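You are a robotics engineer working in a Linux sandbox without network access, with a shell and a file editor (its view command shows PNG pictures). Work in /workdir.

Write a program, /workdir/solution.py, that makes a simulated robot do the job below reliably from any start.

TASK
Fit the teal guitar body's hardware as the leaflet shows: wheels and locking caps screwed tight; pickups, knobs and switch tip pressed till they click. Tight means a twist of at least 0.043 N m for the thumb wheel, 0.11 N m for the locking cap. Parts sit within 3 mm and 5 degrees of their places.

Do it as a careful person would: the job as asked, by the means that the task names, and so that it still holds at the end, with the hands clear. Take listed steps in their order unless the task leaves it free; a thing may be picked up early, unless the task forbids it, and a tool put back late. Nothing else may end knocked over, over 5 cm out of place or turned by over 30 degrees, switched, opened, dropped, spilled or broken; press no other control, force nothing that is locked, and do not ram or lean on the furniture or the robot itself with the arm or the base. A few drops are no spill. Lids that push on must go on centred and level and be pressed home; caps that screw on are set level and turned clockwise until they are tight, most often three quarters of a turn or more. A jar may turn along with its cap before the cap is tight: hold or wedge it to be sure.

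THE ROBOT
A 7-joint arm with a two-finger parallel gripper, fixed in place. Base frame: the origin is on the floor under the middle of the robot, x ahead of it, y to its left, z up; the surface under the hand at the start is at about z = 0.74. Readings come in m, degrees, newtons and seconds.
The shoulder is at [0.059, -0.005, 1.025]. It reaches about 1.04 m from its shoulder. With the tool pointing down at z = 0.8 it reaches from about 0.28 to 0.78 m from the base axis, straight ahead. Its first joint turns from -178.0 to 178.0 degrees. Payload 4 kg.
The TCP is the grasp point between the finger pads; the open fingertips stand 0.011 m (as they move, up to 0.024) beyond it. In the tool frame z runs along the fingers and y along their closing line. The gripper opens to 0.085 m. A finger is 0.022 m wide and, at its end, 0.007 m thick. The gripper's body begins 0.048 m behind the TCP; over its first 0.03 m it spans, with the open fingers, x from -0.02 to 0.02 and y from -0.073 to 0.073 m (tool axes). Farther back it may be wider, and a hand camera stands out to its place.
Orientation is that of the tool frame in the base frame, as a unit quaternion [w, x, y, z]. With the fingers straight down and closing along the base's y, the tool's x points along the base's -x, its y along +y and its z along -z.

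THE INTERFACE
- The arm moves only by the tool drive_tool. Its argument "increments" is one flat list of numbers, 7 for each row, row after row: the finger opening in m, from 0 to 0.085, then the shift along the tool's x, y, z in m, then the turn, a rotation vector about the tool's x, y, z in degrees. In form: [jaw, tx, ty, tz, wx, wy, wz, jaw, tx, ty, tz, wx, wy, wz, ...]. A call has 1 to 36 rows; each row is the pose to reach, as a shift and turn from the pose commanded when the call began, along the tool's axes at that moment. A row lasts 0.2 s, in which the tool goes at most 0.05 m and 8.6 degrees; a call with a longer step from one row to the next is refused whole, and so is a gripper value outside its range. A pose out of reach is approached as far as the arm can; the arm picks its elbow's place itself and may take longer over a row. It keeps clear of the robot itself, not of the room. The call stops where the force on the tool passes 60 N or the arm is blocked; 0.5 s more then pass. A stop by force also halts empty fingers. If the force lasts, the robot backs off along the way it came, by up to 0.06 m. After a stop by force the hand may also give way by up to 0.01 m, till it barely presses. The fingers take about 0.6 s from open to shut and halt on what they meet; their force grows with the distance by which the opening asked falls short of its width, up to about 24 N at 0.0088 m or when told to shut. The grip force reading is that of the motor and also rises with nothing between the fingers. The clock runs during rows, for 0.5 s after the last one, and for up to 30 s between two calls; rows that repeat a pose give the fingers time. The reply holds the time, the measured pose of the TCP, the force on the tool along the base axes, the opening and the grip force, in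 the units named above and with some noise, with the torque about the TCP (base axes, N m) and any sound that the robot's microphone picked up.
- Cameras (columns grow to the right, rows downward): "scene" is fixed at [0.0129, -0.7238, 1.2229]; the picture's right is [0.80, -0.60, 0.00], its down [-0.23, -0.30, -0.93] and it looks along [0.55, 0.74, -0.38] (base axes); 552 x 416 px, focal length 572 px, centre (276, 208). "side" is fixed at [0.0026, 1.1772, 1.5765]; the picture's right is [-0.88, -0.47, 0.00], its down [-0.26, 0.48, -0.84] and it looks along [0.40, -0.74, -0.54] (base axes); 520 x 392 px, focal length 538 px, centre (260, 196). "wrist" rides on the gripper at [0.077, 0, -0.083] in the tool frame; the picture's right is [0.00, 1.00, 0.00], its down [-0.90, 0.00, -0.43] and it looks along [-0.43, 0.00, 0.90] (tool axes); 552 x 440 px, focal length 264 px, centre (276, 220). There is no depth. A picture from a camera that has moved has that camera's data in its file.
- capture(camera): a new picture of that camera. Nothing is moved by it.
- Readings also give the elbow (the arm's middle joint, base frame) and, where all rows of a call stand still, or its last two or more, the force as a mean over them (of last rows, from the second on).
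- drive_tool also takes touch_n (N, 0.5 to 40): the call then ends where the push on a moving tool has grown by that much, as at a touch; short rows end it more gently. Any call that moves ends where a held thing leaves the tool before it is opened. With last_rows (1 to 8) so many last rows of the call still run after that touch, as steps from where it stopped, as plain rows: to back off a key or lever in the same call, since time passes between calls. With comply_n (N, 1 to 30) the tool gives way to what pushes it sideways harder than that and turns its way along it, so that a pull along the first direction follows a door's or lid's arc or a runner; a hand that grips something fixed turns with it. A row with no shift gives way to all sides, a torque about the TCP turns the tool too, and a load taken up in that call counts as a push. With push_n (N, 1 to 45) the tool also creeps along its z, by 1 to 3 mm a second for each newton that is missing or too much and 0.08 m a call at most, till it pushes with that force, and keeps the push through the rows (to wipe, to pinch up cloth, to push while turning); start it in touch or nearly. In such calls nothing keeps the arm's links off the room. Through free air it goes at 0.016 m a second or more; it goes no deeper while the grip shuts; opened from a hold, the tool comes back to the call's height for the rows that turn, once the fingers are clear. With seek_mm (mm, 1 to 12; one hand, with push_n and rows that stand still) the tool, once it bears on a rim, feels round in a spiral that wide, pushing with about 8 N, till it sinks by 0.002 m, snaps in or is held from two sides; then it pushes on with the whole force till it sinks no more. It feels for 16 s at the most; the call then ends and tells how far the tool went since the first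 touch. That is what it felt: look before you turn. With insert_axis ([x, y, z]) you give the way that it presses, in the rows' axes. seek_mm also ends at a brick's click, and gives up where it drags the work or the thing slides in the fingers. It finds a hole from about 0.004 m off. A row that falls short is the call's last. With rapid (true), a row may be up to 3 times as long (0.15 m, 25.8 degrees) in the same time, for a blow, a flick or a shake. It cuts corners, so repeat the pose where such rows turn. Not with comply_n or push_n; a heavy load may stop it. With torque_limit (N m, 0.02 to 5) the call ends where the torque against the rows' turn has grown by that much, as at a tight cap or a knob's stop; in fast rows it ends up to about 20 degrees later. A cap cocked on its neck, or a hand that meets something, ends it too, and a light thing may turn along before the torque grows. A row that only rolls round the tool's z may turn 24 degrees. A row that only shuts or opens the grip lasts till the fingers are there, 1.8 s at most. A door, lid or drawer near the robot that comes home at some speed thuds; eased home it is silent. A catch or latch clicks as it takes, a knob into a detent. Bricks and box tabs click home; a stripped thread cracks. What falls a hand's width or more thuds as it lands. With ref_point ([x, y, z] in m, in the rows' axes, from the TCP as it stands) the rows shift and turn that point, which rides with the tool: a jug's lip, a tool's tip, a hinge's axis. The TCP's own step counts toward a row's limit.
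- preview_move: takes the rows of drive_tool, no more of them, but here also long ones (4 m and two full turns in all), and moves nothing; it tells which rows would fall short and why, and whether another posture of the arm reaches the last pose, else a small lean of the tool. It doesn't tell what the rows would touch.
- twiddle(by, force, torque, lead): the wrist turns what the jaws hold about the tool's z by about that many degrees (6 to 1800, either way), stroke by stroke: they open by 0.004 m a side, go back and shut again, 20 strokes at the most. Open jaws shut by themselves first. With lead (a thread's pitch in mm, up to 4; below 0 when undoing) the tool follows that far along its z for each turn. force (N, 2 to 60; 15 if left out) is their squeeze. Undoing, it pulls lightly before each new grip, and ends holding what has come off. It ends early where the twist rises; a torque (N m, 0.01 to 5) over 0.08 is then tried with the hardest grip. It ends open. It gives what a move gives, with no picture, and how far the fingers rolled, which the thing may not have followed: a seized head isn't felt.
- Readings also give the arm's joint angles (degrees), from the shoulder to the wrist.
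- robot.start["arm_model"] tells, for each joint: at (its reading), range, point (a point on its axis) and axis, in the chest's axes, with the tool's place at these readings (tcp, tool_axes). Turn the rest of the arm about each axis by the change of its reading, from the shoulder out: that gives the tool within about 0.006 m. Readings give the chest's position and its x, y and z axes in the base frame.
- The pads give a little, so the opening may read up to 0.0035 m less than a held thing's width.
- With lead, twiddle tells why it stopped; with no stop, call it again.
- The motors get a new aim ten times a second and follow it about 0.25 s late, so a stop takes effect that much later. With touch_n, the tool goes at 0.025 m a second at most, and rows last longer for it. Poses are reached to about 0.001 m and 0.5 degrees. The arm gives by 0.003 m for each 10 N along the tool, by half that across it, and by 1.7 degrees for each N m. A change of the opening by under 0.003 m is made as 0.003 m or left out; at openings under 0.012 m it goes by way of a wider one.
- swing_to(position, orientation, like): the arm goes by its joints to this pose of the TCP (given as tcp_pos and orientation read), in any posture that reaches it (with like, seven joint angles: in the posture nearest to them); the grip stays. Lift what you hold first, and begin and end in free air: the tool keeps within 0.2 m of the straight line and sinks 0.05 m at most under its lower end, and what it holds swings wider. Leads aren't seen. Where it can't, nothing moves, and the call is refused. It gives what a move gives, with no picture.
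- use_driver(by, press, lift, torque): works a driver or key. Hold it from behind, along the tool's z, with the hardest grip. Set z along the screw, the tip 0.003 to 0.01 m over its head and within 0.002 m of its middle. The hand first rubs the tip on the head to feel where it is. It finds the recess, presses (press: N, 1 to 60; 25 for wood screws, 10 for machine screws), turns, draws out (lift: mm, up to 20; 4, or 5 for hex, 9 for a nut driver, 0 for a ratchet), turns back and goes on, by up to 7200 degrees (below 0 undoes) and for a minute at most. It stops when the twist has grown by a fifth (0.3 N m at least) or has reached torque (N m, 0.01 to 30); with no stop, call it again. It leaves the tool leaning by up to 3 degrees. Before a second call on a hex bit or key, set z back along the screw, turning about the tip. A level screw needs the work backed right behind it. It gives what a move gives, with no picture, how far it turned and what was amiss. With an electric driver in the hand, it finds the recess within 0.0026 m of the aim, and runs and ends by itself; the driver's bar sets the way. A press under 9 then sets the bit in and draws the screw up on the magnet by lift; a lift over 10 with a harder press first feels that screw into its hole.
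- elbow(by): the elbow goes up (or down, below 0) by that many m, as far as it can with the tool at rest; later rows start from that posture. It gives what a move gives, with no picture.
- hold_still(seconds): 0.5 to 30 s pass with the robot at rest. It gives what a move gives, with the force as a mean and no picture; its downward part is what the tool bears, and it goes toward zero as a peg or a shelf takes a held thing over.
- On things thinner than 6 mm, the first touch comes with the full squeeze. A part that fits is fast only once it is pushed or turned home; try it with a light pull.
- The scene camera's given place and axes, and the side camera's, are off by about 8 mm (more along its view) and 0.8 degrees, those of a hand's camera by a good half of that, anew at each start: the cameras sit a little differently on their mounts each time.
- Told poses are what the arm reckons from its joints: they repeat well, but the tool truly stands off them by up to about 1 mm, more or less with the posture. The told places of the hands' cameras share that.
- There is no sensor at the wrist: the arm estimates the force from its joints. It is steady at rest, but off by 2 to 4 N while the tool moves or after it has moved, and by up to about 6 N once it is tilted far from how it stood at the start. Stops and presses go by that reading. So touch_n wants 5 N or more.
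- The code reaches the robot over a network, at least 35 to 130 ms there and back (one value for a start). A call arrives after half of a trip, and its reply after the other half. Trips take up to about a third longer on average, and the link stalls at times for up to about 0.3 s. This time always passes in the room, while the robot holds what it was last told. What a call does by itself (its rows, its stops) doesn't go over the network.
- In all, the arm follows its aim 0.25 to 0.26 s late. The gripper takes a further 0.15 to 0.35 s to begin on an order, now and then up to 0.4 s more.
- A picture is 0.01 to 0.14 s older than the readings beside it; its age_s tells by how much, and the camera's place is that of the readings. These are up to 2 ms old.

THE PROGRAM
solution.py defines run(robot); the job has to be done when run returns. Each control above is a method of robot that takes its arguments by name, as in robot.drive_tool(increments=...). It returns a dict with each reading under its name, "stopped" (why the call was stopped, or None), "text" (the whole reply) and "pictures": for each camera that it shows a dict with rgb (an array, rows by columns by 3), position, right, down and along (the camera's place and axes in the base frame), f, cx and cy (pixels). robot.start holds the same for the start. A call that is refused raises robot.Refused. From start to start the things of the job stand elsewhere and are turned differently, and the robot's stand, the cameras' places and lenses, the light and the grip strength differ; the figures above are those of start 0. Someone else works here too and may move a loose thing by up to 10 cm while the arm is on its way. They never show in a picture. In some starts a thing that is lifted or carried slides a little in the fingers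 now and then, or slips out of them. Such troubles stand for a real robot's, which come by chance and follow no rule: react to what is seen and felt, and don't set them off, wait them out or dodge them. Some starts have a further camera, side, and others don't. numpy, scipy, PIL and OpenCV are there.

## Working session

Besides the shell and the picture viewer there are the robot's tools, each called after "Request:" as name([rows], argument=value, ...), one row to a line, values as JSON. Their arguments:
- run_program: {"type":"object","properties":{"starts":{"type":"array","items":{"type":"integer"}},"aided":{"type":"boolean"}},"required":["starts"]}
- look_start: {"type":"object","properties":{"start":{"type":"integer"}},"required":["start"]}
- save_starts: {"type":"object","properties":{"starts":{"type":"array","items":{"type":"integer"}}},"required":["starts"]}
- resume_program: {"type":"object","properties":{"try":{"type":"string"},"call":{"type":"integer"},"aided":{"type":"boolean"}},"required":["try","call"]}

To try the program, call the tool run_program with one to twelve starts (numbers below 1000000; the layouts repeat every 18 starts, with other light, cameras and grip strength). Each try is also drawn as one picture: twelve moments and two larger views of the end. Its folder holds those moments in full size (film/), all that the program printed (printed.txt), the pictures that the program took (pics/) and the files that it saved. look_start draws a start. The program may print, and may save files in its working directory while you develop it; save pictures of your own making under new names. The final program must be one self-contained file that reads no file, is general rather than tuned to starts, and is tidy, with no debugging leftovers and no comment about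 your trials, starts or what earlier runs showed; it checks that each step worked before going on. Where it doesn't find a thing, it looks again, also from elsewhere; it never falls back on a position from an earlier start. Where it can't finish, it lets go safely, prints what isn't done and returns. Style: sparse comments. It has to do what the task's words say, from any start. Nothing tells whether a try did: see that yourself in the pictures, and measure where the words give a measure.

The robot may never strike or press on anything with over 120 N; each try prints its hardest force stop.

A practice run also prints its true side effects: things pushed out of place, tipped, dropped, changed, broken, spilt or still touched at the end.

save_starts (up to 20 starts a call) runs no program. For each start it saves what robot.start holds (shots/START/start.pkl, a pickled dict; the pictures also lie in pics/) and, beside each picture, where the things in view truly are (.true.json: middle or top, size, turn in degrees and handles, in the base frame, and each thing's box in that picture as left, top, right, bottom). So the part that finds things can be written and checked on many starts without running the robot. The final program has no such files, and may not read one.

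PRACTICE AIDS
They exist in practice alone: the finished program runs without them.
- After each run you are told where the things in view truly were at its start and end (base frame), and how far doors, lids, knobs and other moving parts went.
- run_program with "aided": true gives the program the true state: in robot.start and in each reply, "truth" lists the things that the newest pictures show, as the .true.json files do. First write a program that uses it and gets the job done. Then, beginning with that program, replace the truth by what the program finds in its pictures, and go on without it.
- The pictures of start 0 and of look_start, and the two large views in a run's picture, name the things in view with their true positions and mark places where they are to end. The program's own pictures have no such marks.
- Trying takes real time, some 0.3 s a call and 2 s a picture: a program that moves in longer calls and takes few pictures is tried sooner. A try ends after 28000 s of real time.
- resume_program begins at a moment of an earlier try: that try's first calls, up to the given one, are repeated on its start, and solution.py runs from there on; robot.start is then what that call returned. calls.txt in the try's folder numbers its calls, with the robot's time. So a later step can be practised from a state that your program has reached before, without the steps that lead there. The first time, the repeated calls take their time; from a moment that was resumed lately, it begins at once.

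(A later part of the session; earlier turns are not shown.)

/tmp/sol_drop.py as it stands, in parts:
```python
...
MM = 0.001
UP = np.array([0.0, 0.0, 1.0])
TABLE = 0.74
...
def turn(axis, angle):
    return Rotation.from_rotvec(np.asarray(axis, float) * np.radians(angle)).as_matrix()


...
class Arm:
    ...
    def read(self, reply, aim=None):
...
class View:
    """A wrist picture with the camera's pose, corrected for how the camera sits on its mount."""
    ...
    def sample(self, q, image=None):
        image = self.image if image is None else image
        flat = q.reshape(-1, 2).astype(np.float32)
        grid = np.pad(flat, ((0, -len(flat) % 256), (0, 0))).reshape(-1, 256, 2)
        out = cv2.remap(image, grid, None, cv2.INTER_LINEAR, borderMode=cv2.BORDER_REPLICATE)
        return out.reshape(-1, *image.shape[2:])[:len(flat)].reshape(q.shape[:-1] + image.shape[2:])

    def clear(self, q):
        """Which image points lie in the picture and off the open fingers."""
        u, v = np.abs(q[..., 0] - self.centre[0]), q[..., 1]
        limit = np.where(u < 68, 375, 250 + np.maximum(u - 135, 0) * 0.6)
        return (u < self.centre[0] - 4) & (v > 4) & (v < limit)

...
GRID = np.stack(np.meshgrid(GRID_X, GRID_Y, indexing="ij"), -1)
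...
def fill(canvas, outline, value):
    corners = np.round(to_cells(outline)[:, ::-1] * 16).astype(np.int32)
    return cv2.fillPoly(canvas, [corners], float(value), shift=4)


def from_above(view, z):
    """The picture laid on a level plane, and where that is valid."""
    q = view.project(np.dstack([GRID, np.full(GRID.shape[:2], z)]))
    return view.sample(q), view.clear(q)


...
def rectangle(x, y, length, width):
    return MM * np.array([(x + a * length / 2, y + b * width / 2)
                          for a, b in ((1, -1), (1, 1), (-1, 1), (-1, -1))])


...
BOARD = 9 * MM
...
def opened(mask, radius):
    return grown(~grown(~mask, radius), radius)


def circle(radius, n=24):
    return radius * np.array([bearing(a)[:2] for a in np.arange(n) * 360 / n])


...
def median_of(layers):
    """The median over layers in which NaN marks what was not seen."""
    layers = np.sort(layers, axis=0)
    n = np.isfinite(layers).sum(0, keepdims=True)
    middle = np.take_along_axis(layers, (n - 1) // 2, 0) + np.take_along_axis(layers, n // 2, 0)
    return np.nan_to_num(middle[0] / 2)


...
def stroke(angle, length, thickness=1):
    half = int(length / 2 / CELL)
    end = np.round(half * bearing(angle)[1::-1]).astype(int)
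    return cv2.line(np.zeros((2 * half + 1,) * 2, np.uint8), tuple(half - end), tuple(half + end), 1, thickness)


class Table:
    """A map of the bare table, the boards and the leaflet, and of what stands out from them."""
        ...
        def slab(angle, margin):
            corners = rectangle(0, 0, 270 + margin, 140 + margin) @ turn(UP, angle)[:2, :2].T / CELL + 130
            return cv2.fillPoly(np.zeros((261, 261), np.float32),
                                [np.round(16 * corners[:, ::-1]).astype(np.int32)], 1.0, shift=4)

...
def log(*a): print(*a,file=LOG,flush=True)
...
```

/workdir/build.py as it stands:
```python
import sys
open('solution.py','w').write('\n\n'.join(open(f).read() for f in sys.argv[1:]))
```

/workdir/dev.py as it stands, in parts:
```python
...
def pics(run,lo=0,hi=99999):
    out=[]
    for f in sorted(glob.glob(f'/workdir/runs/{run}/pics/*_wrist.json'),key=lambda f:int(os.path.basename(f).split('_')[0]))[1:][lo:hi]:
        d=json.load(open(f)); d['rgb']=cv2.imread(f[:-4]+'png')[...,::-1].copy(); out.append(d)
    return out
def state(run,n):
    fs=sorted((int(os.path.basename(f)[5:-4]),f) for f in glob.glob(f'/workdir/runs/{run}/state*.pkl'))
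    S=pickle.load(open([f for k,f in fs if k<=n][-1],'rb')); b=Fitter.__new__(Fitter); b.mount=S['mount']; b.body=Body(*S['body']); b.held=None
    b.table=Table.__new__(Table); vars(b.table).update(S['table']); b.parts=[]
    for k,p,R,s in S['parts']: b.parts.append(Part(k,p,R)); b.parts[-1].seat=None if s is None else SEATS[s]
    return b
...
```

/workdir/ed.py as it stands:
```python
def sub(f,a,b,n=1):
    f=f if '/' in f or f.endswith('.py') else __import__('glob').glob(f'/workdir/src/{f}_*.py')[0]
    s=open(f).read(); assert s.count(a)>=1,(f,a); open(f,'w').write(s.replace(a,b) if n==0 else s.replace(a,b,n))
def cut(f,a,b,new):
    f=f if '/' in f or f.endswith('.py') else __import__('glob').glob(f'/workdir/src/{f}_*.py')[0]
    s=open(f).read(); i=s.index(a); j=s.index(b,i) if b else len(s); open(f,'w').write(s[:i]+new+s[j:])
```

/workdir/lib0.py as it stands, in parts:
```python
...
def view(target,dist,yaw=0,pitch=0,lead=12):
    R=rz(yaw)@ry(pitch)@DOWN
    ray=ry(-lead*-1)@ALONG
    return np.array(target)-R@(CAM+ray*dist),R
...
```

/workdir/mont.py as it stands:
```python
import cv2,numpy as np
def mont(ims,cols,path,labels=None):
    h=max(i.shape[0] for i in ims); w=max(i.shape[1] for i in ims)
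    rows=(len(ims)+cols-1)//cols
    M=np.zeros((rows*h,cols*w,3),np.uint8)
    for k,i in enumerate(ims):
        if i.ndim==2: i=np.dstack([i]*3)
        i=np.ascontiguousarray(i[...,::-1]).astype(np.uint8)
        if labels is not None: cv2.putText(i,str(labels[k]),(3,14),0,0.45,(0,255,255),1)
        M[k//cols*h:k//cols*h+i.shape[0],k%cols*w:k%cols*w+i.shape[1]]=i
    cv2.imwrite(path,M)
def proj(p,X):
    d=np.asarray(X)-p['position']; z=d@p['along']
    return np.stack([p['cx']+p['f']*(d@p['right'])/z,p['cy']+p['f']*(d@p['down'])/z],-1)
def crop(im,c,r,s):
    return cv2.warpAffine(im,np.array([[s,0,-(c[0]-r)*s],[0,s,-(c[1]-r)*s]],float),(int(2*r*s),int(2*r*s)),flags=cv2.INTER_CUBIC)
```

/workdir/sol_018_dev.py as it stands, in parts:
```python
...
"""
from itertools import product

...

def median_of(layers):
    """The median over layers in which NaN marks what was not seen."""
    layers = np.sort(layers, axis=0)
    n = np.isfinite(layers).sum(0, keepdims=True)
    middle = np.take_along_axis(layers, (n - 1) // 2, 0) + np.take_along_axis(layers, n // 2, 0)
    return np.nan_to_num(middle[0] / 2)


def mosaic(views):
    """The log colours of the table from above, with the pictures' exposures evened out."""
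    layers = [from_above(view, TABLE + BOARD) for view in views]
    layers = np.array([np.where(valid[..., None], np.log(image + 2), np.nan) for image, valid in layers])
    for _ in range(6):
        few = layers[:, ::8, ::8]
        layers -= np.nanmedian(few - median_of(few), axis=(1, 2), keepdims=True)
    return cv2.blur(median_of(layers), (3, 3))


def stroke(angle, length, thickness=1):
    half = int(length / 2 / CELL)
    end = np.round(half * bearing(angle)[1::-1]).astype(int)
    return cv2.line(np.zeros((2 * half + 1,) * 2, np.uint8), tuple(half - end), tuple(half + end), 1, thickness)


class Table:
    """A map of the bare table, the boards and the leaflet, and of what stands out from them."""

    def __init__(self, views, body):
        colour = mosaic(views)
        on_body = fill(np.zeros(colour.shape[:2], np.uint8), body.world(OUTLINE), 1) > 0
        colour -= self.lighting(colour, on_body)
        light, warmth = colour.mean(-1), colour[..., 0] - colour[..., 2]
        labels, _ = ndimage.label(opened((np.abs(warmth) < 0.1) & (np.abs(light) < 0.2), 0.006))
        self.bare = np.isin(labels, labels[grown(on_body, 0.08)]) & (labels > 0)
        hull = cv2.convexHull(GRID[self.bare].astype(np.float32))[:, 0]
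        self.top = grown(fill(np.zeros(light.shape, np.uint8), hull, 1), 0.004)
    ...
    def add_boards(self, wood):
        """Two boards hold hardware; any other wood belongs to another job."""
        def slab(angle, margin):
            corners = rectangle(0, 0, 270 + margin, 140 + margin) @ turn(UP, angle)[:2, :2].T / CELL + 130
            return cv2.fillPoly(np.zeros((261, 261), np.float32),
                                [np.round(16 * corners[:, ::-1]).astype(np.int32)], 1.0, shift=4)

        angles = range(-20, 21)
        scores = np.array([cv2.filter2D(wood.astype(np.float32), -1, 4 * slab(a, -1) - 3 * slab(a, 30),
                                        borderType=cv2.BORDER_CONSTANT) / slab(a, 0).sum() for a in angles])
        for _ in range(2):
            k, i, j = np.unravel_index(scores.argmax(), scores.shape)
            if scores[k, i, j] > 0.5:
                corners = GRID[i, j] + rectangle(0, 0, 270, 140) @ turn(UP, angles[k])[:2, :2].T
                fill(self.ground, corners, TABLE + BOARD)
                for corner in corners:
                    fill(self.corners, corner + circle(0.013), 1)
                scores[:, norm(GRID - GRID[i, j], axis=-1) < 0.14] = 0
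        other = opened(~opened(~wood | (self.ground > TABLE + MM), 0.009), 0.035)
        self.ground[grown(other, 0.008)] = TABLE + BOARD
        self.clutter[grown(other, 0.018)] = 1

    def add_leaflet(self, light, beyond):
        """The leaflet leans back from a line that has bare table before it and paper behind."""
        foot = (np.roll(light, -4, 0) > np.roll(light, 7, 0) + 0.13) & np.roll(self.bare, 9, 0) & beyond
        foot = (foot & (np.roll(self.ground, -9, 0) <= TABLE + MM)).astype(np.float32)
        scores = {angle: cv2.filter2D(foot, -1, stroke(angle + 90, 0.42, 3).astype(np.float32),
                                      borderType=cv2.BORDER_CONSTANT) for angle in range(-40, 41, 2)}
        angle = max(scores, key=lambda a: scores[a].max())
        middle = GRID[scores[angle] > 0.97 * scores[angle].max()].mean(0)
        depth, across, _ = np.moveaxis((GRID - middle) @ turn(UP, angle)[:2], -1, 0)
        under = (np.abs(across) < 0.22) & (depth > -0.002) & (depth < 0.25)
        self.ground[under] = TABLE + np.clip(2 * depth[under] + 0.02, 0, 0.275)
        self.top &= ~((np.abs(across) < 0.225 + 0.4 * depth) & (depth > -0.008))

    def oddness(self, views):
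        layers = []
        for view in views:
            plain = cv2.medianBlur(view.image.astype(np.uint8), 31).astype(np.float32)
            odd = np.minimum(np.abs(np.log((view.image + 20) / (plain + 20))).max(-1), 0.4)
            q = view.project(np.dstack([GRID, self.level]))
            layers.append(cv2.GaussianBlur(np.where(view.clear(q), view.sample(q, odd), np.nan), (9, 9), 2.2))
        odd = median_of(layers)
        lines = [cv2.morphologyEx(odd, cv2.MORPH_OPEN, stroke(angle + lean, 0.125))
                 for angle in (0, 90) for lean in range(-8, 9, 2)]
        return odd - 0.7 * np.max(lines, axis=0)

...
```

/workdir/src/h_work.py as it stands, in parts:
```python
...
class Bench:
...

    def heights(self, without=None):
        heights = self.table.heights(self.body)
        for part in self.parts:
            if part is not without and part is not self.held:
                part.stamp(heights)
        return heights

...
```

```bash
cd /workdir; cat src/i_fit.py; cat t_dev.py t_drop.py dev.py seg.sh ed.py
```

```text
# ---------------------------------------------------------------- fitting

class Seat:
    """A part's place on the body. Heights of its underside: on the rim, slipped on, and home (mm)."""

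    def __init__(self, kind, x, y, rim, loose, home, twist=None, push=None):
        self.kind, self.shape, self.x, self.y = kind, KINDS[kind][0], x, y
        self.rim, self.loose, self.home = MM * rim, MM * loose, MM * home
        self.twist, self.push = twist, push

    def pose(self, body, height=None):
        height = self.home if height is None else height
        return body.at(self.x, self.y) + (height + self.shape.height / 2) * UP, body.R


# In the leaflet's order.
SEATS = [*(Seat("thumb wheel", -48, y, 20, 4.7, 2.3, twist=0.06) for y in (37, -37)),
         Seat("saddle bridge", -48, 0, 20, 10.5, 10.5),
         Seat("stop tailpiece", -96, 0, 24, 4.2, 4.2),
         *(Seat("locking cap", -96, y, 24, 19.3, 16.2, twist=0.15) for y in (41, -41)),
         Seat("black pickup", 0, 0, 0, -16, -17, push=26),
         Seat("cream pickup", 92, 0, 0, -16, -17, push=26),
         *(Seat("volume knob", x, y, 10, 4.5, 3.1, push=18) for x, y in ((-38, -90), (-70, -130))),
         *(Seat("tone knob", x, y, 10, 4.5, 3.1, push=18) for x, y in ((-100, -87), (-134, -121))),
         Seat("switch tip", *SWITCH, 18, 14.7, 7.8, push=18)]


def likely_middle(stops):
    """The best guess at a seat's middle, from the places where the part has stopped short on it.

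    The lead-in is a cone: the nearer the part is to the middle, the deeper it stops.
    """
    spots, stops = MM * np.moveaxis(np.mgrid[-4:4.1:0.2, -4:4.1:0.2], 0, -1), np.reshape(stops, (-1, 3))
    apart, belief = norm(spots[:, :, None] - stops[:, :2], axis=-1), 0
    prior = (1 + (norm(spots, axis=-1) / 0.0018) ** 2) ** -2.5 * (1 - 0.8 * np.exp(-(apart / 0.0006) ** 2)).prod(-1)
    for slope, weight in ((1, 1), (0.5, 0.2), (0, 0.02)):
        apex = stops[:, 2] - slope * np.minimum(apart, 0.0025)
        misfit = apex - apex.sum(-1, keepdims=True) / max(len(stops), 1)
        belief += weight * prior * ((1 + (misfit / 0.0005) ** 2) ** -2.5).prod(-1)
    return np.r_[spots.reshape(-1, 2)[cv2.GaussianBlur(belief, (0, 0), 2).argmax()], 0]


class Fitter(Bench):
    def __init__(self, robot):
        super().__init__(robot)
        self.last, self.doubted = None, np.zeros(3)

    def forget(self, part):
        self.parts.remove(part)
        self.last = part.p

    def held_pose(self):
        return self.arm.p + self.arm.R @ self.grasp.offset, self.arm.R @ self.grasp.axes

    def look_in_hand(self):
        """A picture, with how far along the tool's x it shows the held part off its place, and how clearly."""
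        view, shape = self.shot(), self.held.shape
        view.hand = self.arm.p, self.arm.R, self.arm.width
        p, R = self.held_pose()
        if shape.round:
            R = self.arm.R * (-1, 1, -1)
        else:
            R = R * np.sign(R[:, 0] @ self.arm.R[:, 1]) ** np.array([1, 1, 0])
        stiffness = (100, 2000, 5000) if shape.round else (2000, 100, 5000)
        q, S = refine([view], shape, p, R, stiffness=stiffness + (300,) * 3)
        return view, (q - p) @ self.arm.R[:, 0], evidence([view], shape, q, S)[0]

    def feel_down(self, p, step=0.002, force=5):
        """Moves to a point until something is touched; returns how far short it ended."""
        self.arm.move(p, step=step, touch_n=force)
        if self.held and self.arm.width < self.grasp.width - 0.005 or "left the tool" in (self.arm.stopped or ""):
            raise Trouble("the part slipped out")
        return self.arm.p[2] - p[2]

    def pick(self, part, grasp):
        arm = self.arm
        away = unit(UP - grasp.R[2, 1] * grasp.R[:, 1])
        arm.jaw = grasp.jaw
        self.travel(grasp.p + 0.035 * away, grasp.R)
        view = self.shot()
        view.hand, view.scene = (arm.p, arm.R, arm.width), self.heights(part)
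        if not still_there([view], part) and norm(part.p - self.doubted) > 0.0015:
            self.doubted = part.p
            self.forget(part)
            return False
        part.tried.append(grasp.R)
        self.go(arm.path([(grasp.p + 0.018 * away, grasp.R)]))
        short = self.feel_down(grasp.p, 0.004, 7)
        if arm.stopped:
            arm.move(arm.p + (0.001 if short < 0.003 else 0.03) * away)
        if short < 0.003:
            arm.grip(0)
            if abs(arm.width - grasp.width) < (0.002 if grasp.straight else 0.005):
                grasp.offset = grasp.offset + (grasp.p - arm.p) @ arm.R * (1, 0, 1)
                self.held, self.grasp = part, grasp
                return True
            arm.grip(grasp.jaw)
            arm.move(arm.aim_p + 0.03 * away)
        self.forget(part)
        return False

    def release(self):
        """Opens the jaws and draws the hand back."""
        arm, part = self.arm, self.held
        rolled = abs(arm.R[2, 1]) > 0.3
        part.place(*self.held_pose())
        self.held = None
        if rolled:
            arm.move(arm.p + 0.001 * UP)
        arm.grip(arm.width + (0.0045 if rolled else 0.01))
        arm.move(arm.aim_p + 0.03 * (-arm.R[:, 2] if rolled else UP), step=0.004 if rolled else 0.01)

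    def put_down(self):
        """Sets the held part down on a free place, upright if the grasp allows it."""
        part, table = self.held, self.table
        busy = (table.odd > 0.04) | (table.clutter > 0) | grown(~table.top, 0.04)
        rest = plan_rest(part.shape, self.grasp, self.heights(), busy, self.arm.p)
        if rest is None:
            raise Trouble("there is no free place to put the part down")
        p, R = rest
        self.travel(p + 0.012 * UP, R)
        self.feel_down(p - 0.005 * UP)
        self.release()
        self.forget(part)

    def fetch(self, kind):
        """Ends holding a part of this kind upright and from above; first stands it up if need be."""
        tried = []
        for _ in range(16):
            if abs(self.arm.joints[2]) > 25:
                self.rise()
            if self.last is not None:
                near, self.last = self.last, None
                if not self.look_at(near) and not self.loose(kind):
                    self.search(lambda: self.loose(kind), near)
            if not self.loose(kind):
                self.search(lambda: self.loose(kind))
            if not self.loose(kind):
                raise Unfinished(f"no {kind} was found")
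            plans = [(part, plan_grasp(part, self.heights(part), tried)) for part in self.loose(kind)]
            plans = [(part, grasp) for part, grasp in plans if grasp]
            if not plans:
                raise Unfinished(f"the {kind} cannot be gripped")
            part, grasp = max(plans, key=lambda plan: (plan[1].straight, plan[0].score))
            if not self.pick(part, grasp):
                tried += part.tried
            elif grasp.straight:
                return
            else:
                self.put_down()
                tried = []
        raise Unfinished(f"the {kind} could not be picked up")

    def hand_over(self, seat, height, offset):
        """The tool pose that has the part over its seat, turned so that the hand has room."""
        p, R = seat.pose(self.body, height)
        heights, hand = cv2.dilate(self.heights(), disc(0.003)), hand_points(seat.shape.width + 0.012)
        low = seat.pose(self.body)[0] + offset[2] * UP
        yaws = azimuth(p) + np.arange(-90, 91, 15) if seat.shape.round else heading(R[:, 0]) + np.array([-90, 90])
        yaw = min(yaws, key=lambda yaw: abs(wrap(yaw - azimuth(p))) / 1e5
                  - min(clearance(heights, low, tool_axes(yaw), hand), 0) * seat.shape.round)
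        return p - tool_axes(yaw) @ offset, tool_axes(yaw)

    def set_on(self, seat):
        """Carries the held part to its seat and feels it on; False if it had to be put down again."""
        arm, grasp = self.arm, self.grasp
        _, before, clear = self.look_in_hand()
        self.travel(*self.hand_over(seat, seat.rim + 0.012, grasp.offset))
        view, after, still = self.look_in_hand()
        if abs(arm.width - grasp.width) > 0.002 or abs(after - before) > 0.0013 or still < min(0.75 * clear, 0.55):
            self.put_down()
            return False
        self.held.place(*self.held_pose())
        if not self.measure_body([view], (6, 3, 2, 2)):
            self.put_down()
            self.search()
            return False
        grasp.offset = grasp.offset + ((before + after) / 4, 0, 0)
        rim, R = self.hand_over(seat, seat.rim, grasp.offset)
        arm.clicked, stops = False, []
        for _ in range(24):
            aim = rim + likely_middle(stops)
            self.go(arm.path([(aim + 0.003 * UP, R)]))
            self.feel_down(aim + (seat.loose - seat.rim - 0.003) * UP, force=10 if seat.shape.round else 5)
            if arm.p[2] < rim[2] - min(0.005, 0.55 * (seat.rim - seat.loose)):
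                return True
            stops.append(arm.p - rim)
            self.go(arm.path([(arm.p + 0.003 * UP, R)]))
        self.put_down()
        return False

    def press(self, force):
        for force in (force, force + 5):
            for _ in range(2):
                if not self.arm.clicked:
                    self.arm.drive([(self.arm.aim_p, self.arm.aim_R)] * 5, push_n=force)
        return self.arm.clicked

    def press_on_top(self, seat, height):
        """Presses a part that is on its seat with the shut fingertips."""
        arm = self.arm
        top, R = self.hand_over(seat, height, (tip_length(0) + seat.shape.height / 2) * UP)
        arm.jaw = 0.0
        self.travel(top + 0.012 * UP, R)
        self.feel_down(top - 0.004 * UP)
        self.press(seat.push + 10)
        arm.move(arm.p + 0.03 * UP)

    def screw(self, seat, height):
        """Turns a part that is on its thread until it is tight."""
        arm, shape = self.arm, seat.shape
        p, R = self.hand_over(seat, height, (tip_length(shape.width) + shape.grip[0]) * UP)
        arm.jaw = shape.width + 0.01
        if norm(p - arm.p) > 0.02:
            self.travel(p + 0.02 * UP, R)
        self.go(arm.path([(np.r_[p[:2], arm.aim_p[2]], R)]))
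        self.feel_down(p, 0.004, 7)
        for _ in range(4):
            text = arm.read(self.robot.twiddle(by=1200, force=15, torque=seat.twist, lead=0.8))["text"]
            if "stopped" in text:
                break
        tight = "twist at the wrist rose" in text
        if tight:
            arm.read(self.robot.twiddle(by=25, force=15, torque=1.5 * seat.twist, lead=0.8))
        arm.grip(shape.width + 0.012)
        arm.move(arm.p + 0.035 * UP)
        unwound = arm.joints[6]
        arm.drive([(arm.aim_p, turn(UP, -a) @ arm.aim_R) for a in np.linspace(0, unwound, 11)[1:]])
        return tight

    def height_on(self, seat):
        """The height at which a part sits level on its seat, or None if none does."""
        shape = seat.shape
        views = self.close_ups(seat.pose(self.body)[0], shape.reach)
        part = Part(seat.kind, *seat.pose(self.body))
        self.parts.append(part)
        measured = self.measure_body(views, (5, 3, 2))
        self.parts.remove(part)
        if not measured:
            self.search()
            return None
        for view in views:
            view.scene = cv2.erode(self.heights(), disc(0.003))
        fits = [refine(views, shape, *seat.pose(self.body, height))
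                for height in np.arange(seat.home, seat.loose + 0.004, 0.003)]
        p, R = max(fits, key=lambda fit: evidence(views, shape, *fit)[0])
        off = p - seat.pose(self.body)[0]
        in_place = norm(off[:2]) < 0.002 and angle_between(R[:, 2], UP) < 5
        return seat.home + off[2] if in_place and evidence(views, shape, p, R)[0] > shape.sure - 0.06 else None

    def fit(self, seat):
        arm, height, fast = self.arm, None, False
        for _ in range(14):
            try:
                if height is None:
                    self.fetch(seat.kind)
                    if not self.set_on(seat):
                        continue
                    part, height = self.held, seat.loose
                    fast = self.press(seat.push) if seat.push else not seat.twist
                    if seat.twist:
                        self.held = None
                        arm.grip(arm.width + 0.01)
                    else:
                        self.release()
                    self.parts.remove(part)
                    if seat.twist:
                        fast = self.screw(seat, height)
                elif seat.twist:
                    fast = self.screw(seat, height)
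                elif seat.push:
                    self.press_on_top(seat, height)
                    fast = True
                height = self.height_on(seat)
                if height is None or not (seat.twist or seat.push) and abs(height - seat.home) > 0.0018:
                    height, self.last = None, seat.pose(self.body)[0]
                elif fast and abs(height - seat.home) < 0.0018:
                    self.parts.append(Part(seat.kind, *seat.pose(self.body)))
                    self.parts[-1].seat = seat
                    return
            except (Trouble, self.robot.Refused):
                height = None
                self.recover()
        raise Unfinished(f"the {seat.kind} would not go home")

    def recover(self):
        """After a stop or a drop: sets down what is still held, and gets the hand clear."""
        arm, part = self.arm, self.held
        if part and arm.width > self.grasp.width - 0.005 and "left the tool" not in (arm.stopped or ""):
            arm.move(arm.p + 0.02 * UP)
            try:
                return self.put_down()
            except Trouble:
                arm.move(np.r_[arm.p[:2], TABLE], step=0.005, touch_n=5)
        if self.held:
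            part.place(*self.held_pose())
            part.p[2] = read_map(self.heights(), part.p) + 0.007
            self.held = None
            arm.grip(self.grasp.width + 0.01)
            self.forget(part)
        arm.move(arm.p + 0.04 * UP)


def run(robot):
    fitter, left = Fitter(robot), list(SEATS)
    try:
        fitter.search(lambda: all(len(fitter.loose(kind)) >= count for kind, (_, _, count) in KINDS.items()))
        while left:
            fitter.fit(left[0])
            left.pop(0)
    except Exception as trouble:
        print(f"Stopped: {trouble}. Not fitted: {', '.join(seat.kind for seat in left)}.")
        fitter.recover()
    fitter.rise()
# ---- development logging only
import pickle,traceback,time as _time
LOG=open('log.txt','w')
def log(*a): print(*a,file=LOG,flush=True)
def fmt(v,n=3):
    if isinstance(v,Part): return f"<{v.kind} {v.p.round(4).tolist()} T{v.tilt:.0f} s{v.score:.2f}>"
    if isinstance(v,Seat): return f"[{v.kind} {v.x},{v.y}]"
    if isinstance(v,Grasp): return f"G(straight={v.straight} tilt{angle_between(v.R[:,2],-UP):.0f} yaw{heading(v.R[:,0]):.0f} jaw{v.jaw} off{(v.offset*1e3).round(1).tolist()})"
    if isinstance(v,View): return 'V'
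    if isinstance(v,np.ndarray): return str(v.round(4).tolist()) if v.size<4 else 'A'
    if isinstance(v,(list,tuple)): return '('+' '.join(fmt(x) for x in v[:6])+')'
    if isinstance(v,(float,np.floating)): return f"{v:.4f}"
    return str(v) if isinstance(v,(int,str,bool,np.bool_,type(None))) else '_'
class Spy:
    def __init__(s,r): s.r=r; s.start=r.start; s.Refused=r.Refused; s.n=0; s.pics=0; s.t=0; s.truth=[]; s.F=None
    def __getattr__(s,n):
        def f(**k):
            d=getattr(s.r,n)(**k); s.n+=1
            if n=='capture': s.pics+=1; s.truth=d.get('truth',[])
            else:
                s.t=d['time']; ex=[l[:75] for l in d['text'].split('\n') if l.startswith(('heard','stopped','fingers rolled','row','fell'))]
                if n=='twiddle' or 'push_n' in k or any('changed by as much' not in l for l in ex): log('      !',n,k.get('push_n',''),d['tcp_pos'],d['grip_width'],d['wrist_force'],ex)
            return d
        return f
DEPTH=[0]
def trace(cls,name,extra=None):
    g=getattr(cls,name)
    def f(self,*a,**k):
        r=self.robot; head=f"{'  '*DEPTH[0]}c{r.n} p{r.pics} {name} {' '.join(fmt(x) for x in a)}"; DEPTH[0]+=1
        if name in ('fit','fetch','set_on','put_down','search','screw','recover','press_on_top'): log(head); head=None
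        try: out=g(self,*a,**k)
        except Exception as e: log(f"{'  '*DEPTH[0]}{name} RAISED {type(e).__name__} {e}",'' if isinstance(e,(Trouble,Unfinished)) else traceback.format_exc()); raise
        finally: DEPTH[0]-=1
        if head: log(head,'->',fmt(out),extra(self,*a) if extra else '')
        return out
    setattr(cls,name,f)
def state(s): pickle.dump(dict(mount=s.mount,body=(s.body.p,s.body.R),parts=[(p.kind,p.p,p.R,p.seat and SEATS.index(p.seat)) for p in s.parts],table={k:(v.astype(np.float32) if v.dtype==float else v) for k,v in vars(s.table).items()}),open(f'state{s.robot.n}.pkl','wb'))
def rel(s,*a):
    if not s.held: return ''
    d=(s.held_pose()[0]-s.body.p)@s.body.R*1e3; q=min(SEATS,key=lambda q:norm(d[:2]-(q.x,q.y))); o=s.body.R@(d-(q.x,q.y,0))@s.arm.R
    return f"tool xy {o[:2].round(1)} h {d[2]-s.held.shape.height*500:.1f} F{s.arm.reply['wrist_force']}" if norm(o[:2])<6 else ''
for n in ('fit','fetch','set_on','put_down','search','screw','recover','press_on_top','look_at','look_in_hand','rise'): trace(Fitter,n)
trace(Fitter,'pick',lambda s,*a:f"w{s.arm.width} j{np.round(s.arm.joints).tolist()}"); trace(Fitter,'feel_down',rel)
EV=[None]; _ev=evidence
def evidence(*a):
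    r=_ev(*a); EV[0]=(r[0],a[2],angle_between(a[3][:,2],UP)); return r
trace(Fitter,'height_on',lambda s,seat:fmt((EV[0][0],((EV[0][1]-seat.pose(s.body)[0])/MM).round(1),EV[0][2])))
trace(Fitter,'map_table',lambda s:(state(s),fmt(s.body.p),(s.mount*1e3).round(1).tolist()))
_fit=Fitter.fit
def fit2(s,seat):
    if DEV.get('states'): state(s)
    _fit(s,seat)
Fitter.fit=fit2
SH=[1]; _bf=Body.fit
def bf(*a):
    SH[0]=_bf(*a); return SH[0]
Body.fit=bf
_mb=Fitter.measure_body
def mb(s,v,*a):
    p=s.body.p; ok=_mb(s,v,*a)
    if not ok or norm(s.body.p-p)>.0015 or SH[0]<.6: log('      body',ok,round(SH[0],2),((s.body.p-p)*1e3).round(1))
    return ok
Fitter.measure_body=mb
DEV={'states':True}
_run=run
def run(robot):
    spy=Spy(robot); t=_time.time()
    try: _run(spy)
    except Exception: log(traceback.format_exc()); print(traceback.format_exc()[-400:])
    log('END',spy.n,spy.pics,spy.t,round(_time.time()-t))
# ---- practice harness: lets carried parts fall on purpose
RNG=[None]; DROPS={}; KNOWN=[]; LOW=[False]
_go=Bench.go; _travel=Bench.travel
def travel(s,p,R):
    LOW[0]=True
    try: _travel(s,p,R)
    finally: LOW[0]=False
def go(s,poses):
    arm=s.arm
    if RNG[0] is None: RNG[0]=np.random.default_rng(int(abs(s.mount[0])*1e9))
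    if s.held and LOW[0] and len(poses)>4 and RNG[0].random()<(0.75,0.15,0)[min(DROPS.get('n',0),2)]:
        DROPS['n']=DROPS.get('n',0)+1
        k=int(RNG[0].integers(1,len(poses)-1))
        if k>3: arm.drive(poses[:k-3])
        a=max(k-3,0); rows=[v for i,(p,R) in enumerate(poses[a:k+2]) for v in arm.row(p,R,arm.jaw if a+i<k-1 else min(arm.width+.006,.085))]
        arm.jaw=min(arm.width+.006,.085); arm.read(s.robot.drive_tool(increments=rows))
        arm.stopped='the held thing left the tool'; log('      DROP',s.held.kind,arm.p.round(3),k,len(poses))
        raise Trouble(arm.stopped)
    _go(s,poses)
Bench.go=go; Bench.travel=travel
_shot=Bench.shot
def shot(s):
    v=_shot(s)
    for t in s.robot.truth if isinstance(s.robot.truth,list) else s.robot.truth.get('things',[]):
        c=np.array(t['centre'])
        if not s.held and all(n!=t['name'] or norm(c-q)>.002 for n,q in KNOWN):
            KNOWN.append((t['name'],c))
            if DROPS: log('      TRUTH',t['name'],c.round(3).tolist(),'yaw',t.get('yaw'),'tilt',t.get('tilt'),'body',((c-s.body.p)@s.body.R*1e3).round().tolist())
    return v
Bench.shot=shot
_fit3=Fitter.fit
def fit3(s,seat):
    DROPS['n']=0
    try: _fit3(s,seat)
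    except Unfinished as e:
        print('FAILED',e); log('FAILED',e); s.recover(); s.last=None
        if seat.kind in('thumb wheel','stop tailpiece'): SKIP.add({'thumb wheel':'saddle bridge','stop tailpiece':'locking cap'}[seat.kind])
SKIP=set()
Fitter.fit=lambda s,seat:None if seat.kind in SKIP else fit3(s,seat)
import pickle,glob,time,sys
from mont import mont,crop
exec('\n\n'.join(open(f).read() for f in sorted(glob.glob('/workdir/src/*.py'))))
def data(s): return pickle.load(open(glob.glob(f'/workdir/runs/00[56]_start{s}/data.pkl')[0],'rb'))
import json,os
def pics(run,lo=0,hi=99999):
    out=[]
    for f in sorted(glob.glob(f'/workdir/runs/{run}/pics/*_wrist.json'),key=lambda f:int(os.path.basename(f).split('_')[0]))[1:][lo:hi]:
        d=json.load(open(f)); d['rgb']=cv2.imread(f[:-4]+'png')[...,::-1].copy(); out.append(d)
    return out
def state(run,n):
    fs=sorted((int(os.path.basename(f)[5:-4]),f) for f in glob.glob(f'/workdir/runs/{run}/state*.pkl'))
    S=pickle.load(open([f for k,f in fs if k<=n][-1],'rb')); b=Fitter.__new__(Fitter); b.mount=S['mount']; b.body=Body(*S['body']); b.held=None
    b.table=Table.__new__(Table); vars(b.table).update(S['table']); b.parts=[]
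    for k,p,R,s in S['parts']: b.parts.append(Part(k,p,R)); b.parts[-1].seat=None if s is None else SEATS[s]
    return b
def bright(im,g=.7): return (255*(np.clip(im,0,255)/255)**g).astype(np.uint8)
#!/bin/bash
# seg.sh RUN FROM N : compact log from call FROM
awk -v c=$2 '{if(match($0,/c[0-9]+ p[0-9]+/)){n=substr($0,RSTART+1)+0; if(n>=c)on=1}} on' runs/$1/log.txt | sed -E 's/^ +//; s/feel_down \[[^]]*\]/fd/; s/look_in_hand/lih/; s/straight=//; s/ j\[.*//; s/fingers rolled/rolled/; s/stopped: the twist at the wrist rose to the torque asked for/TIGHT/; s/\.0([],])/\1/g; s/ yaw -?[0-9.]+ tilt/ T/; s/map_table  -> None \(None, /MAP /; s/, /,/g; s/ 0.0000 -> / -> /' | grep -v -E 'fd 0.0040 7 -> -?0.000|rise  -> |^c[0-9]+ p[0-9]+ (fetch|recover)|RAISED Trouble the held|TRUTH .*(plug|cable|leaflet|board)' | awk '/look_at.*-> \(\) $/{e++; if(e>1)next} !/look_at.*-> \(\) $/{if(e>1)print "  ("e" empty)"; e=0} {print substr($0,1,170)}' | head -$3
def sub(f,a,b,n=1):
    f=f if '/' in f or f.endswith('.py') else __import__('glob').glob(f'/workdir/src/{f}_*.py')[0]
    s=open(f).read(); assert s.count(a)>=1,(f,a); open(f,'w').write(s.replace(a,b) if n==0 else s.replace(a,b,n))
def cut(f,a,b,new):
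    f=f if '/' in f or f.endswith('.py') else __import__('glob').glob(f'/workdir/src/{f}_*.py')[0]
    s=open(f).read(); i=s.index(a); j=s.index(b,i) if b else len(s); open(f,'w').write(s[:i]+new+s[j:])
```

```bash
cd /workdir; python3 build.py src/*.py; cp -r src src_020; cat t44.py; cat t45.py | head -40; cat t46.py | head -40; ls runs | tail -14; du -sh runs; df -h /workdir | tail -1; free -m
```

```text
import resource,time
rss=lambda:resource.getrusage(resource.RUSAGE_SELF).ru_maxrss//1024
from dev import *
print('import',rss())
run='020_start200'; F=state(run,110); vs=[View(q,F.mount) for q in pics(run,0,18)]; print('views',rss())
t=time.time(); b=find_body(vs); print('body',rss(),time.time()-t)
t=time.time(); T=Table(vs,F.body); print('table',rss(),time.time()-t)
print([(k,float(np.abs(getattr(T,k)*1.-v).max()),float(np.abs(getattr(T,k)*1.-v).mean())) for k,v in vars(F.table).items()])
from dev import *
import re
from scipy.optimize import least_squares
def study(run):
    F=state(run,110); L=open(f'runs/{run}/log.txt').read()
    P=pics(run,18,25); P=[q for q in P if q['position'][2]<1.1]; n=len(P)
    for lo in re.findall(r' p(\d+) height_on',L)[:3]: P+=pics(run,int(lo),int(lo)+4)
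    vs=[View(q,F.mount) for q in P]; B=Body(F.body.p,F.body.R)
    def resid(x,vs,seen,k1=0):
        out=[]
        for v,(Q,e,nn,_) in zip(vs,seen):
            v.remount(F.mount+x[4:10]); R=spin(x[3]*UP)@B.R; d=(Q@R.T+B.p+x[:3]-v.eye)@v.axes; u=d[:,:2]/d[:,2:]
            u=u*(1+x[10]+x[11]*(u**2).sum(1,keepdims=True)); out.append(((v.centre+v.f*u-e)*nn).sum(1))
        return out
    seen=[B.sightings(v,3) for v in vs]
    for name,use,free in (('cal',n,10),('all',len(vs),10),('all+f',len(vs),11),('all+f+k',len(vs),12)):
        pad=lambda x:np.r_[x,np.zeros(12-len(x))]
        x=least_squares(lambda x:np.concatenate(resid(pad(x),vs[:use],seen[:use])),np.zeros(free),loss='cauchy',f_scale=.5,x_scale=1e-3).x
        r=resid(pad(x),vs,seen); print(run,name,(x*1e3).round(1),' '.join(f'{np.median(np.abs(a)):.1f}' for a in r))
for r in sys.argv[1:]: study(r)
from dev import *
import re
from scipy.optimize import least_squares
def study(run):
    F=state(run,110); L=open(f'runs/{run}/log.txt').read()
    G=[[q for q in pics(run,18,25) if q['position'][2]<1.1]]
    G+=[pics(run,int(lo),int(lo)+4) for lo in re.findall(r' p(\d+) height_on',L)[:2]]
    for P in G:
        vs=[View(q,F.mount) for q in P]; B=Body(F.body.p,F.body.R); sh=B.fit(vs,(5,3,2))
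        print(run,'share',round(sh,2),((B.p-F.body.p)*1e3).round(1),round(1e3*rotvec(B.R@F.body.R.T)[2],1))
        for v,q in zip(vs,P):
            Q,e,nn,_=B.sightings(v,3.5); X=Q@B.R.T+B.p
            def res(x):
                v.remount(F.mount+np.r_[0,0,x]); return ((v.project(X)-e)*nn).sum(1)
            r0=res(np.zeros(4)); s=least_squares(res,np.zeros(4),loss='cauchy',f_scale=.5,x_scale=1e-3)
            T=v.told[1]@turn([0,1,0],25.5)
            print('   yaw',round(wrap(heading(v.told[1][:,0])+90-azimuth(v.eye))),'eye',v.eye.round(2),'age',q['age_s'],len(Q),f'{np.median(np.abs(r0)):.2f}->{np.median(np.abs(s.fun)):.2f}',(s.x*1e3).round(1))
for r in sys.argv[1:]: study(r)
019_start900013
019_start900016
020_start200
020_start201
020_start202
020_start203
020_start204
020_start205
020_start206
020_start207
020_start208
020_start209
020_start210
020_start211
20G	runs
/dev/vda        252G   22G   60G  27% /
               total        used        free      shared  buff/cache   available
Mem:            3984         382        3456          13         414        3602
Swap:              0           0           0
```

```bash
cd /workdir; export OMP_NUM_THREADS=1 OPENBLAS_NUM_THREADS=1
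python3 - <<'E'
from ed import *
cut('c','def median_of(layers):','def stroke(','''def median_of(layers):
    """The median over layers in which NaN marks what was not seen."""
    rows = []
    for row in zip(*layers):
        row = np.sort(np.array(row, np.float32), axis=0)
        n = np.isfinite(row).sum(0, keepdims=True)
        rows.append(np.take_along_axis(row, (n - 1) // 2, 0)[0] + np.take_along_axis(row, n // 2, 0)[0])
    return np.nan_to_num(np.array(rows) / 2)


def mosaic(views):
    """The log colours of the table from above, with the pictures' exposures evened out."""
    layers = [np.where(valid[..., None], np.log(image + 2), np.nan).astype(np.float16)
              for image, valid in (from_above(view, TABLE + BOARD) for view in views)]
    few = np.array([layer[::8, ::8] for layer in layers], np.float32)
    gains = np.zeros((len(layers), 1, 1, 3), np.float32)
    for _ in range(6):
        gains = np.nanmedian(few - median_of(few - gains), axis=(1, 2), keepdims=True)
    for layer, gain in zip(layers, gains):
        layer -= gain
    return cv2.blur(median_of(layers), (3, 3))


def best_match(mask, pattern, angles):
    """At each place, how well a pattern fits a mask at its best angle, and that angle."""
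    best, turned = np.full(mask.shape, -np.inf, np.float32), np.zeros(mask.shape, int)
    for angle in angles:
        score = cv2.filter2D(mask.astype(np.float32), -1, pattern(angle).astype(np.float32),
                             borderType=cv2.BORDER_CONSTANT)
        turned[score > best] = angle
        np.maximum(best, score, out=best)
    return best, turned


''')
cut('c','        angles = range(-20, 21)','        other = opened(','''        scores, angles = best_match(wood, lambda a: (4 * slab(a, -1) - 3 * slab(a, 30)) / slab(a, 0).sum(),
                                    range(-20, 21))
        for _ in range(2):
            best = np.unravel_index(scores.argmax(), scores.shape)
            if scores[best] > 0.5:
                corners = GRID[best] + rectangle(0, 0, 270, 140) @ turn(UP, angles[best])[:2, :2].T
                fill(self.ground, corners, TABLE + BOARD)
                for corner in corners:
                    fill(self.corners, corner + circle(0.013), 1)
                scores[norm(GRID - GRID[best], axis=-1) < 0.14] = 0
''')
cut('c','        foot = (foot & (np.roll','        depth, across','''        foot &= np.roll(self.ground, -9, 0) <= TABLE + MM
        scores, angles = best_match(foot, lambda a: stroke(a + 90, 0.42, 3), range(-40, 41, 2))
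        angle = angles.flat[scores.argmax()]
        middle = GRID[(scores >= 0.97 * scores.max()) & (angles == angle)].mean(0)
''')
sub('c','''            layers.append(cv2.GaussianBlur(np.where(view.clear(q), view.sample(q, odd), np.nan), (9, 9), 2.2))
''','''            odd = cv2.GaussianBlur(np.where(view.clear(q), view.sample(q, odd), np.nan), (9, 9), 2.2)
            layers.append(odd.astype(np.float16))
''')
cut('c','        lines = [cv2','    def heights','''        lines = (cv2.morphologyEx(odd, cv2.MORPH_OPEN, stroke(angle + lean, 0.125))
                 for angle in (0, 90) for lean in range(-8, 9, 2))
        return odd - 0.7 * reduce(np.maximum, lines)

''')
sub('a','from itertools import product','from functools import reduce\nfrom itertools import product')
E
python3 t44.py
```

```text
import 118
views 184
body 251 0.7198760509490967
table 320 3.9800868034362793
[('bare', 1.0, 0.0021134020618556702), ('top', 1.0, 0.0008950328022492971), ('ground', 0.2749999761581421, 4.268767952453345e-05), ('clutter', 1.0, 0.0018994064354889097), ('corners', 0.0, 0.0), ('level', 0.036012040615081786, 9.515292109154827e-06), ('odd', 0.21628418564796448, 0.0005739307962357998)]
```

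```bash
cd /workdir; export OMP_NUM_THREADS=1 OPENBLAS_NUM_THREADS=1
cat > t47.py <<'E'
from dev import *
old={}; exec('\n\n'.join(open(f).read() for f in sorted(glob.glob('/workdir/src_020/*.py'))),old)
for run in ['020_start200','020_start203','020_start207','019_start900013']:
    F=state(run,110); vs=[View(q,F.mount) for q in pics(run,0,18)]
    t=time.time(); T=Table(vs,F.body); t1=time.time(); O=old['Table'](vs,F.body); print(run,round(t1-t,1),round(time.time()-t1,1))
    print([(k,round(float(np.abs(getattr(T,k)*1.-v).max()),4),int((np.abs(getattr(T,k)*1.-v)>.002).sum())) for k,v in vars(O).items()])
E
python3 t47.py; python3 t46.py 020_start208
```

```text
020_start200 3.9 4.2
[('bare', 1.0, 23), ('top', 0.0, 0), ('ground', 0.009, 15), ('clutter', 1.0, 15), ('corners', 0.0, 0), ('level', 0.0, 0), ('odd', 0.0002, 0)]
020_start203 3.9 4.2
[('bare', 1.0, 117), ('top', 1.0, 11), ('ground', 0.0, 0), ('clutter', 1.0, 11), ('corners', 0.0, 0), ('level', 0.0, 0), ('odd', 0.0892, 9)]
020_start207 4.2 4.5
[('bare', 1.0, 84), ('top', 1.0, 1), ('ground', 0.0, 0), ('clutter', 1.0, 26), ('corners', 0.0, 0), ('level', 0.0, 0), ('odd', 0.0158, 1)]
019_start900013 3.8 3.9
[('bare', 1.0, 61), ('top', 1.0, 1), ('ground', 0.009, 1), ('clutter', 1.0, 2), ('corners', 0.0, 0), ('level', 0.0, 0), ('odd', 0.042, 1)]
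020_start208 share 0.92 [ 0. -0. -0.] -0.0
   yaw -106 eye [ 0.53 -0.14  1.05] age 0.035 276 0.12->0.15 [ 0.1 -0.7 -0.1  0.3]
   yaw -87 eye [ 0.57 -0.1   1.02] age 0.035 240 0.25->0.20 [ 0.6  1.5 -0.1 -0.5]
   yaw -34 eye [ 0.63 -0.13  1.05] age 0.025 252 0.16->0.20 [-0.1 -0.  -0.  -0.7]
   yaw 0 eye [ 0.66 -0.08  0.95] age 0.028 177 0.32->0.27 [0.1 0.7 0.  0.5]
   yaw 35 eye [ 0.65 -0.02  1.05] age 0.031 276 0.19->0.18 [ 0.2 -0.2  0.2 -0.7]
   yaw 86 eye [ 0.58 -0.04  1.02] age 0.035 159 0.44->0.17 [-0.9 -0.5 -1.3 -3.3]
   yaw 106 eye [0.55 0.02 1.05] age 0.025 272 0.16->0.23 [-0.5  0.7  0.   1. ]
020_start208 share 0.6 [0.7 0.1 1.1] 0.6
   yaw -48 eye [0.56 0.05 0.96] age 0.031 237 0.51->0.34 [-0.4 -0.7  0.9  1.3]
   yaw -6 eye [0.72 0.05 0.95] age 0.021 90 1.06->0.39 [ 0.3 -7.6 -2.6 -1.1]
   yaw 7 eye [ 0.72 -0.1   0.95] age 0.035 156 0.43->0.15 [-1.   1.5 -1.7 -1.5]
   yaw 49 eye [ 0.56 -0.1   0.96] age 0.045 134 2.16->0.28 [-2.1  4.7  1.   0.8]
020_start208 share 0.63 [ 1.  -0.1  1.1] 0.1
   yaw -48 eye [0.56 0.05 0.96] age 0.041 238 0.51->0.34 [-0.1  0.2  0.6  1.8]
   yaw -6 eye [0.72 0.05 0.95] age 0.021 103 0.88->0.36 [ 0.6 -6.  -0.5 -2.3]
   yaw 7 eye [ 0.72 -0.11  0.95] age 0.044 161 0.50->0.17 [-1.1  2.  -2.1 -1.3]
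   yaw 49 eye [ 0.56 -0.1   0.96] age 0.024 124 2.54->0.35 [-2.   6.   2.2  2. ]
```

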